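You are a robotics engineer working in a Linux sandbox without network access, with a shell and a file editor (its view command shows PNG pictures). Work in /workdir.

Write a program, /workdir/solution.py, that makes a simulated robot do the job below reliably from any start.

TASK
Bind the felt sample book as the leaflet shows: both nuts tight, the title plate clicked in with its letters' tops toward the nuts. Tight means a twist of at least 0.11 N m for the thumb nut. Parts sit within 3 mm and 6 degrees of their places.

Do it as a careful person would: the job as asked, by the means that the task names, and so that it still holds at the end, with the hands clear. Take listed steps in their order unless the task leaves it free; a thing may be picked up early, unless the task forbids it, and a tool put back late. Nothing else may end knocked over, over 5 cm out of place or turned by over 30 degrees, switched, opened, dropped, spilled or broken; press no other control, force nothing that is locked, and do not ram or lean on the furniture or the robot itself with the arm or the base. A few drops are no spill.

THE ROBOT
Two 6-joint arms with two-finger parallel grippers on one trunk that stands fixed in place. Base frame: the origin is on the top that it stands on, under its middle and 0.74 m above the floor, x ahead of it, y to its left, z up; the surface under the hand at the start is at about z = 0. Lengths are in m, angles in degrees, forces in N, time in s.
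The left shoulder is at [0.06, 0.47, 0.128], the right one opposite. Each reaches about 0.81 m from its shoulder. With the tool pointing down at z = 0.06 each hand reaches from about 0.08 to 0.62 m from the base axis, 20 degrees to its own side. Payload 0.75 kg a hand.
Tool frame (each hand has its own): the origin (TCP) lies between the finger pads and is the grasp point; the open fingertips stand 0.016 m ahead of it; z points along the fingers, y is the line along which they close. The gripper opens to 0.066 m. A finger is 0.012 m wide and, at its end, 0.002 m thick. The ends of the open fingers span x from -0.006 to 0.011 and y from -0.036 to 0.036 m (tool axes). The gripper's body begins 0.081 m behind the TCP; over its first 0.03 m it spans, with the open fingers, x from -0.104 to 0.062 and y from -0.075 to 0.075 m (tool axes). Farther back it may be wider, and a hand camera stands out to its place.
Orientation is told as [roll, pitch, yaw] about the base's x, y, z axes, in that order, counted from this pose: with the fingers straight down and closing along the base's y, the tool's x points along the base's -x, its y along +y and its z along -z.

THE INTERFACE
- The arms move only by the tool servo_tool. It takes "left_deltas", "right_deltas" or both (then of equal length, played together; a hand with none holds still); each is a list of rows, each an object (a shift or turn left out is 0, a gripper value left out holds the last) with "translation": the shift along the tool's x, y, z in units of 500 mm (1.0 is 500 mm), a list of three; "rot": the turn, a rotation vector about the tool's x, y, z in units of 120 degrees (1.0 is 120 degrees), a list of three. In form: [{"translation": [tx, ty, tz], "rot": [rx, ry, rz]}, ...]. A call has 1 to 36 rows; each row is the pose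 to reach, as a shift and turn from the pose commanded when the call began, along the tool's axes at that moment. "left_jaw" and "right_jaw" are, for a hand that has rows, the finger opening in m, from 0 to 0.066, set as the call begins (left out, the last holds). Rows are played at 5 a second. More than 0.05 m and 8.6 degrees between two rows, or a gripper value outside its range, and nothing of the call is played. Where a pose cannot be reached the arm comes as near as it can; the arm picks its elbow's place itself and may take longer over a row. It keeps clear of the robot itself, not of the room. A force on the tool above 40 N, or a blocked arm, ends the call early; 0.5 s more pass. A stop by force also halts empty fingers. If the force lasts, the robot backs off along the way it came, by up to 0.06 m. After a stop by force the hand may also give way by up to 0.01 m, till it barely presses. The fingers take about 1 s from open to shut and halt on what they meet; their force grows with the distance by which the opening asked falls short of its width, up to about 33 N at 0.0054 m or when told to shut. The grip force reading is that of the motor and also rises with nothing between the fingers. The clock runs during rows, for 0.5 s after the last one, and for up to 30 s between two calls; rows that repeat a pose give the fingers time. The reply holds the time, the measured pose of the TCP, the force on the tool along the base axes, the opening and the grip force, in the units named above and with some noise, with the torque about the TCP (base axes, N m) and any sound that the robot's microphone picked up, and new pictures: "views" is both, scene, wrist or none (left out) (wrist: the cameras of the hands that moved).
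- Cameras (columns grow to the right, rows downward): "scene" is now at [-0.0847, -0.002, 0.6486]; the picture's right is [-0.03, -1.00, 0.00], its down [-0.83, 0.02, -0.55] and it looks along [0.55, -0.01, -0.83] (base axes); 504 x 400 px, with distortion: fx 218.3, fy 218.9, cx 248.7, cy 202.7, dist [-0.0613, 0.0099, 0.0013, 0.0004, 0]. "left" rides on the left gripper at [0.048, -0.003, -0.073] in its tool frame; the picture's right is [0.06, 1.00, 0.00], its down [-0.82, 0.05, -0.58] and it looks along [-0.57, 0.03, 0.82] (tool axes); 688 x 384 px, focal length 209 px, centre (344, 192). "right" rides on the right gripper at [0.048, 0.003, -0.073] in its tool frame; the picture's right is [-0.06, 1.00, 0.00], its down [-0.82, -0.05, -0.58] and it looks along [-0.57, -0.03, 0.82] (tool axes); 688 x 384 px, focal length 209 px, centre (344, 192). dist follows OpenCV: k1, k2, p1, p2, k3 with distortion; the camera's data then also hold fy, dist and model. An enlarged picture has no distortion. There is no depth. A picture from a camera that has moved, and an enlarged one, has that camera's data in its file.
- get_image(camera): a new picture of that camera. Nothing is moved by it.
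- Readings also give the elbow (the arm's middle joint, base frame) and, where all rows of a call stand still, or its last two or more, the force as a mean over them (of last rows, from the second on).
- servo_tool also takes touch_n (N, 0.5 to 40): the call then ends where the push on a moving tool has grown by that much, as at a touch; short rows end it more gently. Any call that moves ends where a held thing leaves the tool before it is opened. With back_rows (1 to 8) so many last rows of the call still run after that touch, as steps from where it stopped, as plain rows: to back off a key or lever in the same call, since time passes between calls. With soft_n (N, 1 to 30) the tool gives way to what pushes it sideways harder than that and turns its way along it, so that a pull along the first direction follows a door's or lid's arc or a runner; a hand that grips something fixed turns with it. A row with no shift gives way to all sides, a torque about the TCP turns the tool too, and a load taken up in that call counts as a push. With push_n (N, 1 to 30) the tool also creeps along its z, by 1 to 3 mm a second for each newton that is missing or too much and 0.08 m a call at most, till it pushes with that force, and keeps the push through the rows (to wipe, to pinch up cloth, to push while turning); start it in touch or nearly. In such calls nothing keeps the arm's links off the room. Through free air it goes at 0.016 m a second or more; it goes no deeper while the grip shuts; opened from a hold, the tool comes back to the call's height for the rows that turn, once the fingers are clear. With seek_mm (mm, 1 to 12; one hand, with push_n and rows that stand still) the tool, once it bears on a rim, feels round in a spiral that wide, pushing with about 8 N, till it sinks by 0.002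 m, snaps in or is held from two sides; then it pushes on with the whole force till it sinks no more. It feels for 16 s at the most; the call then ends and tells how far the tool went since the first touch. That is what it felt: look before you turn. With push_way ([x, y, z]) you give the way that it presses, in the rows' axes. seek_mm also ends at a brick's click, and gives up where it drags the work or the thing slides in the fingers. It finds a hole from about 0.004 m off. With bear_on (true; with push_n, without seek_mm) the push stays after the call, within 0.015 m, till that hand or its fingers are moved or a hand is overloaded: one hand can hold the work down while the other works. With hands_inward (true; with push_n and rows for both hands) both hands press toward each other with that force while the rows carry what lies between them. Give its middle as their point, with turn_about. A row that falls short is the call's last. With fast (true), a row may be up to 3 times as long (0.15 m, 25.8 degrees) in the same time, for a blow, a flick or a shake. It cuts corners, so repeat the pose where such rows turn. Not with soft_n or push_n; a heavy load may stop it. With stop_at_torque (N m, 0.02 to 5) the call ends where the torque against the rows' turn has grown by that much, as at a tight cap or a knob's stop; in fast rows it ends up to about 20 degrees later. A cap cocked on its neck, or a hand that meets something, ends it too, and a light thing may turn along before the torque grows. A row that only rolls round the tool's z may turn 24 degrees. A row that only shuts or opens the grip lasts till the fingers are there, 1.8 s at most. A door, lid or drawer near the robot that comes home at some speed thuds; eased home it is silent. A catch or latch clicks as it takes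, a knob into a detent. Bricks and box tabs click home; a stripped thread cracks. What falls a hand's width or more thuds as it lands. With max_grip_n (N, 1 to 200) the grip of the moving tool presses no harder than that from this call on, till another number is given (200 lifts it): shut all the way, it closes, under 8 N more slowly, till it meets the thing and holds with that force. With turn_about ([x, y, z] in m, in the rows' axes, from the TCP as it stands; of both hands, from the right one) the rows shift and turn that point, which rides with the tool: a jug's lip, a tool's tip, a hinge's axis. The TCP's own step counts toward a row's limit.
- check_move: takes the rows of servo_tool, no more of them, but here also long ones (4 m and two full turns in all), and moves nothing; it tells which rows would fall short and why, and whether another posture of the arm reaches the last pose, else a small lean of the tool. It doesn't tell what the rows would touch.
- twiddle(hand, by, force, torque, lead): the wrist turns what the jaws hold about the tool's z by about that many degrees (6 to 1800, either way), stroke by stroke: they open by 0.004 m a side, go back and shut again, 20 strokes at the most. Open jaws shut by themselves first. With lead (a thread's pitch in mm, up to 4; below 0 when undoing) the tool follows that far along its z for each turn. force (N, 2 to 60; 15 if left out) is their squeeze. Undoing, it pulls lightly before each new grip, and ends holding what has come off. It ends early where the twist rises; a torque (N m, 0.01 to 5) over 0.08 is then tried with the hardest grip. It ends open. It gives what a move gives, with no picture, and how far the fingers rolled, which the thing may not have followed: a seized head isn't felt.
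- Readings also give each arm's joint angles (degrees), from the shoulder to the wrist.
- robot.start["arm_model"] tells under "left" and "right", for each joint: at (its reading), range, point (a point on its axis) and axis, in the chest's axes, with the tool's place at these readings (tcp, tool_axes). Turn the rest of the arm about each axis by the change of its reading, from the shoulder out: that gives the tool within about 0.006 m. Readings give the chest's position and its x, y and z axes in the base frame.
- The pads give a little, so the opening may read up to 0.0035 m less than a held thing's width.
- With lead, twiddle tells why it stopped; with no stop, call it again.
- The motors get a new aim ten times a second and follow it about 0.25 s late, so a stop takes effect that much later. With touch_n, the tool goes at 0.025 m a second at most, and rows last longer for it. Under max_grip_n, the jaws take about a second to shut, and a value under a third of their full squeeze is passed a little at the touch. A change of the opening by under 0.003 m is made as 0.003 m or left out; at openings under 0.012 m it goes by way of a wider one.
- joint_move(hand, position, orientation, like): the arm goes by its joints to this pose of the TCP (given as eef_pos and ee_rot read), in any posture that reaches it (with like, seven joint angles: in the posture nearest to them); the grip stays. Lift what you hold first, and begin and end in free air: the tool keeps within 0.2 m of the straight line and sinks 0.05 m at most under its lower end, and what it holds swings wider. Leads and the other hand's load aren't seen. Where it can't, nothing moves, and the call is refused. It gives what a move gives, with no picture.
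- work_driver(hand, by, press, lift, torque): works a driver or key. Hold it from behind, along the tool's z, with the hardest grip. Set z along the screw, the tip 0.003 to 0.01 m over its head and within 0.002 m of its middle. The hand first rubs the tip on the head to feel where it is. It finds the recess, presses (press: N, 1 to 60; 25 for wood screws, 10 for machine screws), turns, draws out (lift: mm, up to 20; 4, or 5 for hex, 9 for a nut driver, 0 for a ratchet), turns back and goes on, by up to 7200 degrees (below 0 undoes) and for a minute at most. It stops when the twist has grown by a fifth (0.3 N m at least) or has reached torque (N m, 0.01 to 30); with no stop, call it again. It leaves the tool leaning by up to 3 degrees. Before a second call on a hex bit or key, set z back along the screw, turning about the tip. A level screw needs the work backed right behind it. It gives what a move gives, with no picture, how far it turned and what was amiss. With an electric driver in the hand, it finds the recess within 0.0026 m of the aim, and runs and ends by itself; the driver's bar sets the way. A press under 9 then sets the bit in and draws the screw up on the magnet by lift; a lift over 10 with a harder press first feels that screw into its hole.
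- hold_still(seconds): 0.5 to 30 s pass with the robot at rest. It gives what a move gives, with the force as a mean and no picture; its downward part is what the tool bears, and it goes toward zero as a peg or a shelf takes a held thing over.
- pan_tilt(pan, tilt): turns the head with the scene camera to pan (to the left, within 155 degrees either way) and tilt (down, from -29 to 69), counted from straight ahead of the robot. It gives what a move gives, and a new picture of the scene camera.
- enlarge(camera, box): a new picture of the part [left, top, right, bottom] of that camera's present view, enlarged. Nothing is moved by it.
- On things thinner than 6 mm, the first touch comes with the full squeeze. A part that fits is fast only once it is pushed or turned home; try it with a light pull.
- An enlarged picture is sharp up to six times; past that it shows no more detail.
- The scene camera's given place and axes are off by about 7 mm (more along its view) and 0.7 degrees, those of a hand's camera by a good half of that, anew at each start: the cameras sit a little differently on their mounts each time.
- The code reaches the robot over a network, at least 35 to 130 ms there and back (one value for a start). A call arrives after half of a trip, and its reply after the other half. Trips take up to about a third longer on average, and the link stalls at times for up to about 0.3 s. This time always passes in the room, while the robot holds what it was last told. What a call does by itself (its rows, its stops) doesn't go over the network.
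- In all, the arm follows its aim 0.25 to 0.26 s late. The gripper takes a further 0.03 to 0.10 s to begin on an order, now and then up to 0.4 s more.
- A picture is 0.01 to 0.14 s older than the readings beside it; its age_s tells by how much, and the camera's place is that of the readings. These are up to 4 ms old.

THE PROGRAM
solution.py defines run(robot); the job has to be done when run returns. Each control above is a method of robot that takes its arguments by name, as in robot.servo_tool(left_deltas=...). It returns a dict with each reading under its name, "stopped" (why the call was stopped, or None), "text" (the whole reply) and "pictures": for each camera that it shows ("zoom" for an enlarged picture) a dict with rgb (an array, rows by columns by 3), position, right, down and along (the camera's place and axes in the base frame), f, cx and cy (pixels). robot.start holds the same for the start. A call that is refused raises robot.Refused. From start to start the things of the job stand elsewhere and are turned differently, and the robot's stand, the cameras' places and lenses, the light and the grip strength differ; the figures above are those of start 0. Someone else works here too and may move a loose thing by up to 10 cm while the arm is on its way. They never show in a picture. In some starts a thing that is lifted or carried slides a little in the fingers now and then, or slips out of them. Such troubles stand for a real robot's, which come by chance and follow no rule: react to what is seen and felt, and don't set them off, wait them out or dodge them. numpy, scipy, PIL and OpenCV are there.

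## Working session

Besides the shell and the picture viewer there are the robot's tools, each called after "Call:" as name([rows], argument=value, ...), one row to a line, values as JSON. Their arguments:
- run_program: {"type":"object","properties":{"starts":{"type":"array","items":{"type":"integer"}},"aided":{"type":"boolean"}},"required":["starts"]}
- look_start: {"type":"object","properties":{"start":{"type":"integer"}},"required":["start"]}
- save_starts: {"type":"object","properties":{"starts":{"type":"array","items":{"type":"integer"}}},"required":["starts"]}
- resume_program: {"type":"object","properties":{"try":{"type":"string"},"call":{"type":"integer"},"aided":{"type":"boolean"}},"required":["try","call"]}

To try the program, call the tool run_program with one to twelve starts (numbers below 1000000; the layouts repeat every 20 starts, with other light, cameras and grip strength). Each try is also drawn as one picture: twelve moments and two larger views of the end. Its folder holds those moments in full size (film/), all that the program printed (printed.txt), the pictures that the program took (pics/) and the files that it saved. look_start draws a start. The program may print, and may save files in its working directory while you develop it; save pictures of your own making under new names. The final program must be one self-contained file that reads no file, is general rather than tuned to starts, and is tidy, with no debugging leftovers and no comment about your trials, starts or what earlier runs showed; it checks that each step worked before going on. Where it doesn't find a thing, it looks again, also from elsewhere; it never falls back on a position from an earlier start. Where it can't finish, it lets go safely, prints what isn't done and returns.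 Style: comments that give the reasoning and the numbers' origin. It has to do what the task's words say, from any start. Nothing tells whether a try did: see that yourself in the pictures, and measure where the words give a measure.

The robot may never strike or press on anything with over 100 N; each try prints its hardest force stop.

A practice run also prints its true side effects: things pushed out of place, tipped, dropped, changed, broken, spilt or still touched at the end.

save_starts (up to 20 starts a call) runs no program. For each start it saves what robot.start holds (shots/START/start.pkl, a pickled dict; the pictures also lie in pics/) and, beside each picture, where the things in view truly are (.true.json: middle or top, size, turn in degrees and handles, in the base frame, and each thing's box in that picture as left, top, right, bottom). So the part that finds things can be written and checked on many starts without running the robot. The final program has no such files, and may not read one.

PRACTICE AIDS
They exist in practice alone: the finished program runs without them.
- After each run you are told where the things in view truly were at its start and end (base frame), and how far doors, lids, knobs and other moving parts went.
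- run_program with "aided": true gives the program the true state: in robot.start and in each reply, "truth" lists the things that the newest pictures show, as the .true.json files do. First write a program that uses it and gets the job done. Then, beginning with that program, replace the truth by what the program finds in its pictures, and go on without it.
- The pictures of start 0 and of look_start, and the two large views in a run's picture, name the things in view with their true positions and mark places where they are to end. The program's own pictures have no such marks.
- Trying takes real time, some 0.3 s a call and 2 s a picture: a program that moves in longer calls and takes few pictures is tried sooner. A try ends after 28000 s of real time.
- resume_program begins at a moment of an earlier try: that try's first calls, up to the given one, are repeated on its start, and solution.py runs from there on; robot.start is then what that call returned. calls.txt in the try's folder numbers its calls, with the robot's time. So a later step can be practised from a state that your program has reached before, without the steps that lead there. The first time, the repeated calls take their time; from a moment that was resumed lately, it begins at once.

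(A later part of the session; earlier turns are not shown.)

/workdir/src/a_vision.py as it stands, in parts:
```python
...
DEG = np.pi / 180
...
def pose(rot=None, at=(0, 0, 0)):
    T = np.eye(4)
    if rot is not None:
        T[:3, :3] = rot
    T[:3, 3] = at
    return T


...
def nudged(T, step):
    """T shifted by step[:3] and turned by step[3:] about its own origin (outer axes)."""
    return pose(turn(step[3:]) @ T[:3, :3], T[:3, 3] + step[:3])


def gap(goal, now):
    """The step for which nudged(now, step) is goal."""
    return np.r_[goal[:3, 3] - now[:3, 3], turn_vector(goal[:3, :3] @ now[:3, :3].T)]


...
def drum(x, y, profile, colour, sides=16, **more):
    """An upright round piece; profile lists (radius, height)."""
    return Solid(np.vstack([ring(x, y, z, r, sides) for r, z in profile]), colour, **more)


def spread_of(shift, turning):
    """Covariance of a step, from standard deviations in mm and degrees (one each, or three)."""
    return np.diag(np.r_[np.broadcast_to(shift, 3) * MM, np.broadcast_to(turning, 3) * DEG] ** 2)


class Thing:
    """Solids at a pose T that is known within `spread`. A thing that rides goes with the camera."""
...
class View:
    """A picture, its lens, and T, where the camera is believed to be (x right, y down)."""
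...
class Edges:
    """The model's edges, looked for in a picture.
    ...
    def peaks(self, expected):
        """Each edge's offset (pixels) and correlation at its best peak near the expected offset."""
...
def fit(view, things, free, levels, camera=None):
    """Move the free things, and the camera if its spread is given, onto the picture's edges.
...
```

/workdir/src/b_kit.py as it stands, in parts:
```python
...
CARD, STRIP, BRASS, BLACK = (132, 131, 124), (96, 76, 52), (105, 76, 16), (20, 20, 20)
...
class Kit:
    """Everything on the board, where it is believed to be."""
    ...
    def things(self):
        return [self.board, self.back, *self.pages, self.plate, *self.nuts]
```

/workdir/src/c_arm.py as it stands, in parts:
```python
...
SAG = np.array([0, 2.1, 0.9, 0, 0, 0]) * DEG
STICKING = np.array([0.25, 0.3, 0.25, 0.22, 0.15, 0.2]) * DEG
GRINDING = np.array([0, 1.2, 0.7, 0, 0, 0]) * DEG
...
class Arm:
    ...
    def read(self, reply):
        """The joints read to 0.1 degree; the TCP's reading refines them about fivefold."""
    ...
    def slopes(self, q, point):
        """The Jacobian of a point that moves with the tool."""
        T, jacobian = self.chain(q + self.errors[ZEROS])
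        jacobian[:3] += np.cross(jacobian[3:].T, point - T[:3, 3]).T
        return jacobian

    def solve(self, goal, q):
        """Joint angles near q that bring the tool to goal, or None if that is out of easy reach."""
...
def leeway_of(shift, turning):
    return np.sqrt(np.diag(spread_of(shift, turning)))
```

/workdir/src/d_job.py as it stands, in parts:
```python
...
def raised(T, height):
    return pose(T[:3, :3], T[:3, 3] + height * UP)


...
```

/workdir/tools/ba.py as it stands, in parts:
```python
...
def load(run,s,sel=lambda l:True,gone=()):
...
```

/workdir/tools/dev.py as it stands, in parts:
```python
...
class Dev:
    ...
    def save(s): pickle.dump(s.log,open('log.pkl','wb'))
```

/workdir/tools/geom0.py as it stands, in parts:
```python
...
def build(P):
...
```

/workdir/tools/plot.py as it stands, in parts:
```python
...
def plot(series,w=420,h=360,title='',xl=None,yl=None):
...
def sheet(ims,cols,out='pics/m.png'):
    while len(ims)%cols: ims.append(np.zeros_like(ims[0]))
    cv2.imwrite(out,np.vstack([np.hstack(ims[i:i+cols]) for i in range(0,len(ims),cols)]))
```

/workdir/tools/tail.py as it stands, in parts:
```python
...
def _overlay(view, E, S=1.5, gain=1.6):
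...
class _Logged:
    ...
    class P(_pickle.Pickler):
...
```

View /workdir/pics/m.png

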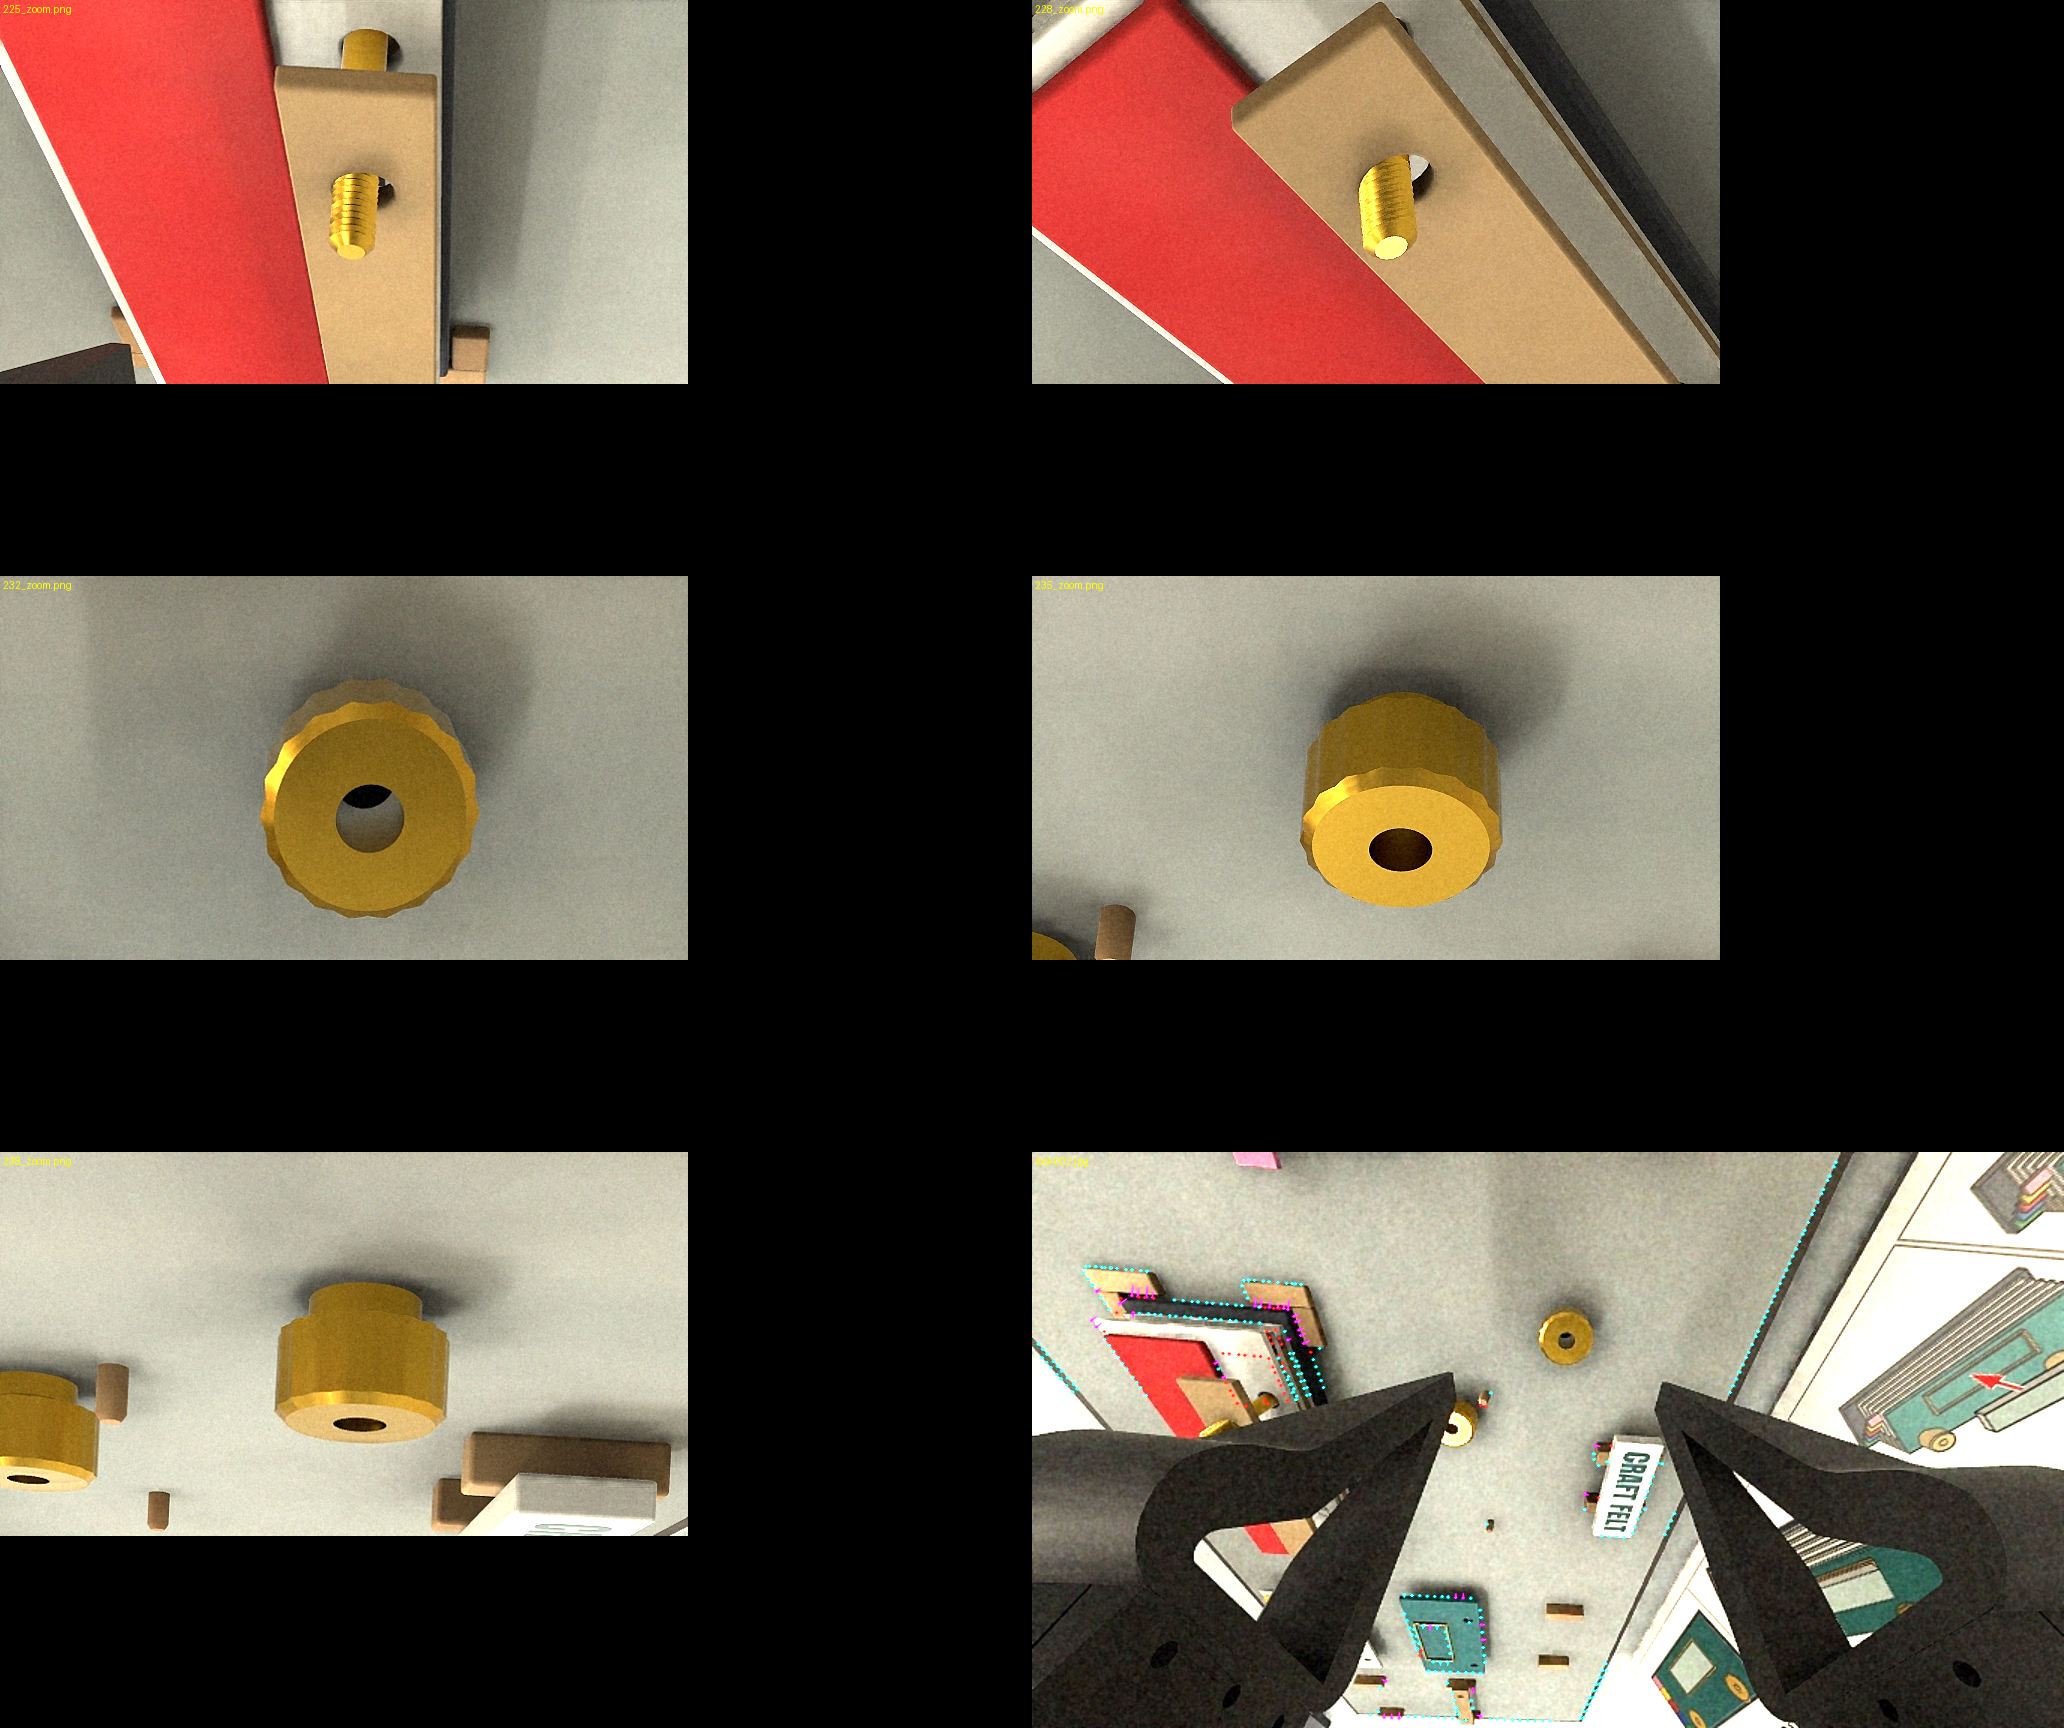

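```bash
cd /workdir; cat > tools/lk.py <<'E'
import sys,pickle,json,glob,os; sys.path[:0]=['.','tools']
import importlib.util
exec(''.join(open(f).read() for f in sorted(glob.glob('/workdir/src/*.py'))))
exec(open('/workdir/tools/tail.py').read().split('def _note')[0])
from PIL import Image
def picture(f):
    j=json.load(open(f[:-4]+'.json')); j['rgb']=np.array(Image.open(f).convert('RGB')); return j
def runlog(run): return pickle.load(open(f'/workdir/runs/{run}/log.pkl','rb'))
def show(ims,cols,scale=1,out='pics/m.png'):
    while len(ims)%cols: ims.append(np.zeros_like(ims[0]))
    a=np.vstack([np.hstack(ims[i:i+cols]) for i in range(0,len(ims),cols)])
    Image.fromarray(cv2.resize(a,None,fx=scale,fy=scale,interpolation=cv2.INTER_AREA)).save(out)
E
cat runs/012_start0/pics/225_zoom.json; ls runs/012_start0/pics; cat > tools/t12.py <<'E'
from lk import *
from scipy.optimize import least_squares
L=runlog('012_start0'); zs=sorted(glob.glob('runs/012_start0/pics/*zoom.png'))
V=[View(picture(z),l['T']) for z,l in zip(zs,L['looks'])]
def shape(views,build,P,T,others,spread):
    keys=list(P); T0=T.copy()
    for scale,reach in((6,8),(4,8),(2,8),(2,4),(1,6),(1,4),(1,4)):
        rows=[];offs=[];ws=[];Es=[]
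        for v in views:
            so=build(P); th=Thing('x',so,T); E=Edges(v,[th]+others,[0],scale,reach); off,peak=E.peaks(np.zeros(len(E.index)))
            J=E.slopes(T[:3,3]); Jp=np.zeros((len(off),len(keys)))
            for j,k in enumerate(keys):
                s2=build({**P,k:P[k]+0.01})
                for i,tag in enumerate(E.tags):
                    n,a,b=map(int,tag[:3]); c=(s2[n].corners-so[n].corners)/0.01
                    Jp[i,j]=J[i,:3]@T[:3,:3]@(c[a]*(1-tag[3])+c[b]*tag[3])
            rows.append(np.hstack([J,Jp])); offs.append(off); ws.append(np.clip((peak-0.6)/0.2,0,1)); E.offsets,E.peak,E.miss=off,peak,off; Es.append(E)
        J,off,w0=np.vstack(rows),np.concatenate(offs),np.concatenate(ws); d=np.zeros(J.shape[1])
        pr=block_diag(np.linalg.inv(spread),np.eye(len(keys))*(1 if scale<4 else 1000))
        for it in range(8):
            w=w0/(1+((off-J@d)/scale/2)**2)/scale**2; H=J.T@(J*w[:,None])+pr; d=np.linalg.solve(H,J.T@(w*off)+pr@np.r_[gap(T0,T),np.zeros(len(keys))])
        T=nudged(T,d[:6]); P={k:P[k]+x for k,x in zip(keys,d[6:])}
    print({k:round(float(x),2) for k,x in P.items()},np.sqrt(np.diag(np.linalg.inv(H)))[6:],gap(T,T0)/leeway_of(1,1))
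    return [_overlay(v,E,S=1) for v,E in zip(views,Es)]
B=L['looks'][0]['things']['board']; kit=Kit(B)
for t in kit.things(): t.T=L['looks'][1]['things'][t.name]
nut=lambda P:[drum(0,0,[(P['r'],P['h1']),(P['r'],P['h2']),(P['rt'],P['h'])],BRASS,sides=24,holes=[(0,0,P['rh'])]),drum(0,0,[(P['rc'],0),(P['rc'],5.5)],BRASS,sides=24)]
ims=shape(V[2:],nut,dict(r=8.8,h1=4.3,h2=12,rt=7.7,h=13,rh=2.75,rc=6),B@pose(at=(.065,.069,.0124)),[kit.board],spread_of([2,2,.02],0.01))
post=lambda P:[drum(0,40,[(P['r'],4),(P['r'],P['hc']),(P['rt'],P['h'])],BRASS)]
sp=kit.pages[5]; sp.T=raised(sp.T,0.044-sp.T[2,3])
for v in V[:1]:
    sp.spread=spread_of(1,1); fit(v,[sp,kit.pages[4],kit.board],[sp],[(6,8),(3,4),(1,4)]); print(gap(sp.T,kit.back.T)/leeway_of(1,1))
ims+=shape(V[:2],post,dict(r=2.45,hc=40,rt=1.4,h=42),kit.back.T,[sp,kit.pages[4],kit.board],spread_of([2,2,.02],0.01))
show([i[:,150:550] for i in ims],3)
E
python tools/t12.py; cat > tools/t13.py <<'E'
from lk import *
from plot import *
M=sum([runlog(r)['moves'] for r in sys.argv[1:]],[])
ims=[]
for j in range(6):
    S=[[[],[]] for _ in range(4)]
    for side,q0,path,q,trim,touch,lev,n in M:
        if touch: continue
        d=np.diff([q0,*path],axis=0)[-1,j]
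        if abs(d)<0.08*DEG: continue
        up=int(d>0); l=-lev[j]
        c=-SAG[j]*l+np.sign(d)*(STICKING[j]+GRINDING[j]*abs(l)+trim[up,j])
        k=up+2*(len(path)==1); S[k][0].append(l if j in(1,2) else d/DEG if abs(d)<2*DEG else np.sign(d)*2); S[k][1].append((path[-1,j]+c-q[j])/DEG)
    ims.append(plot(S,title='j%d cmd-q: blue dn red up, green dn1 mag up1'%j,w=460,h=340))
sheet(ims,3,'pics/n.png')
E
python tools/t13.py 010_start0 011_start0
```

```text
{"position": [0.338, 0.1555, 0.1292], "right": [0.9837, 0.149, -0.1008], "down": [0.132, -0.2173, 0.9671], "along": [0.1222, -0.9646, -0.2334], "f": 1258.7, "cx": 513.0, "cy": 617.5, "age_s": 0.038}221_left.json
221_left.png
224_left.json
224_left.png
225_zoom.json
225_zoom.png
227_left.json
227_left.png
228_zoom.json
228_zoom.png
231_left.json
231_left.png
232_zoom.json
232_zoom.png
234_left.json
234_left.png
235_zoom.json
235_zoom.png
237_left.json
237_left.png
238_zoom.json
238_zoom.png
{'r': 9.01, 'h1': 3.93, 'h2': 12.26, 'rt': 7.69, 'h': 13.03, 'rh': 2.87, 'rc': 5.85} [0.01 0.04 0.04 0.15 0.05 0.03 0.05] [-0.05  0.27  0.   -0.    0.   -0.  ]Traceback (most recent call last):
  File "/workdir/tools/t12.py", line 28, in <module>
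    ims=shape(V[2:],nut,dict(r=8.8,h1=4.3,h2=12,rt=7.7,h=13,rh=2.75,rc=6),B@pose(at=(.065,.069,.0124)),[kit.board],spread_of([2,2,.02],0.01))
  File "/workdir/tools/t12.py", line 24, in shape
    return [_overlay(v,E,S=1) for v,E in zip(views,Es)]
            ^^^^^^^^
NameError: name '_overlay' is not defined
```

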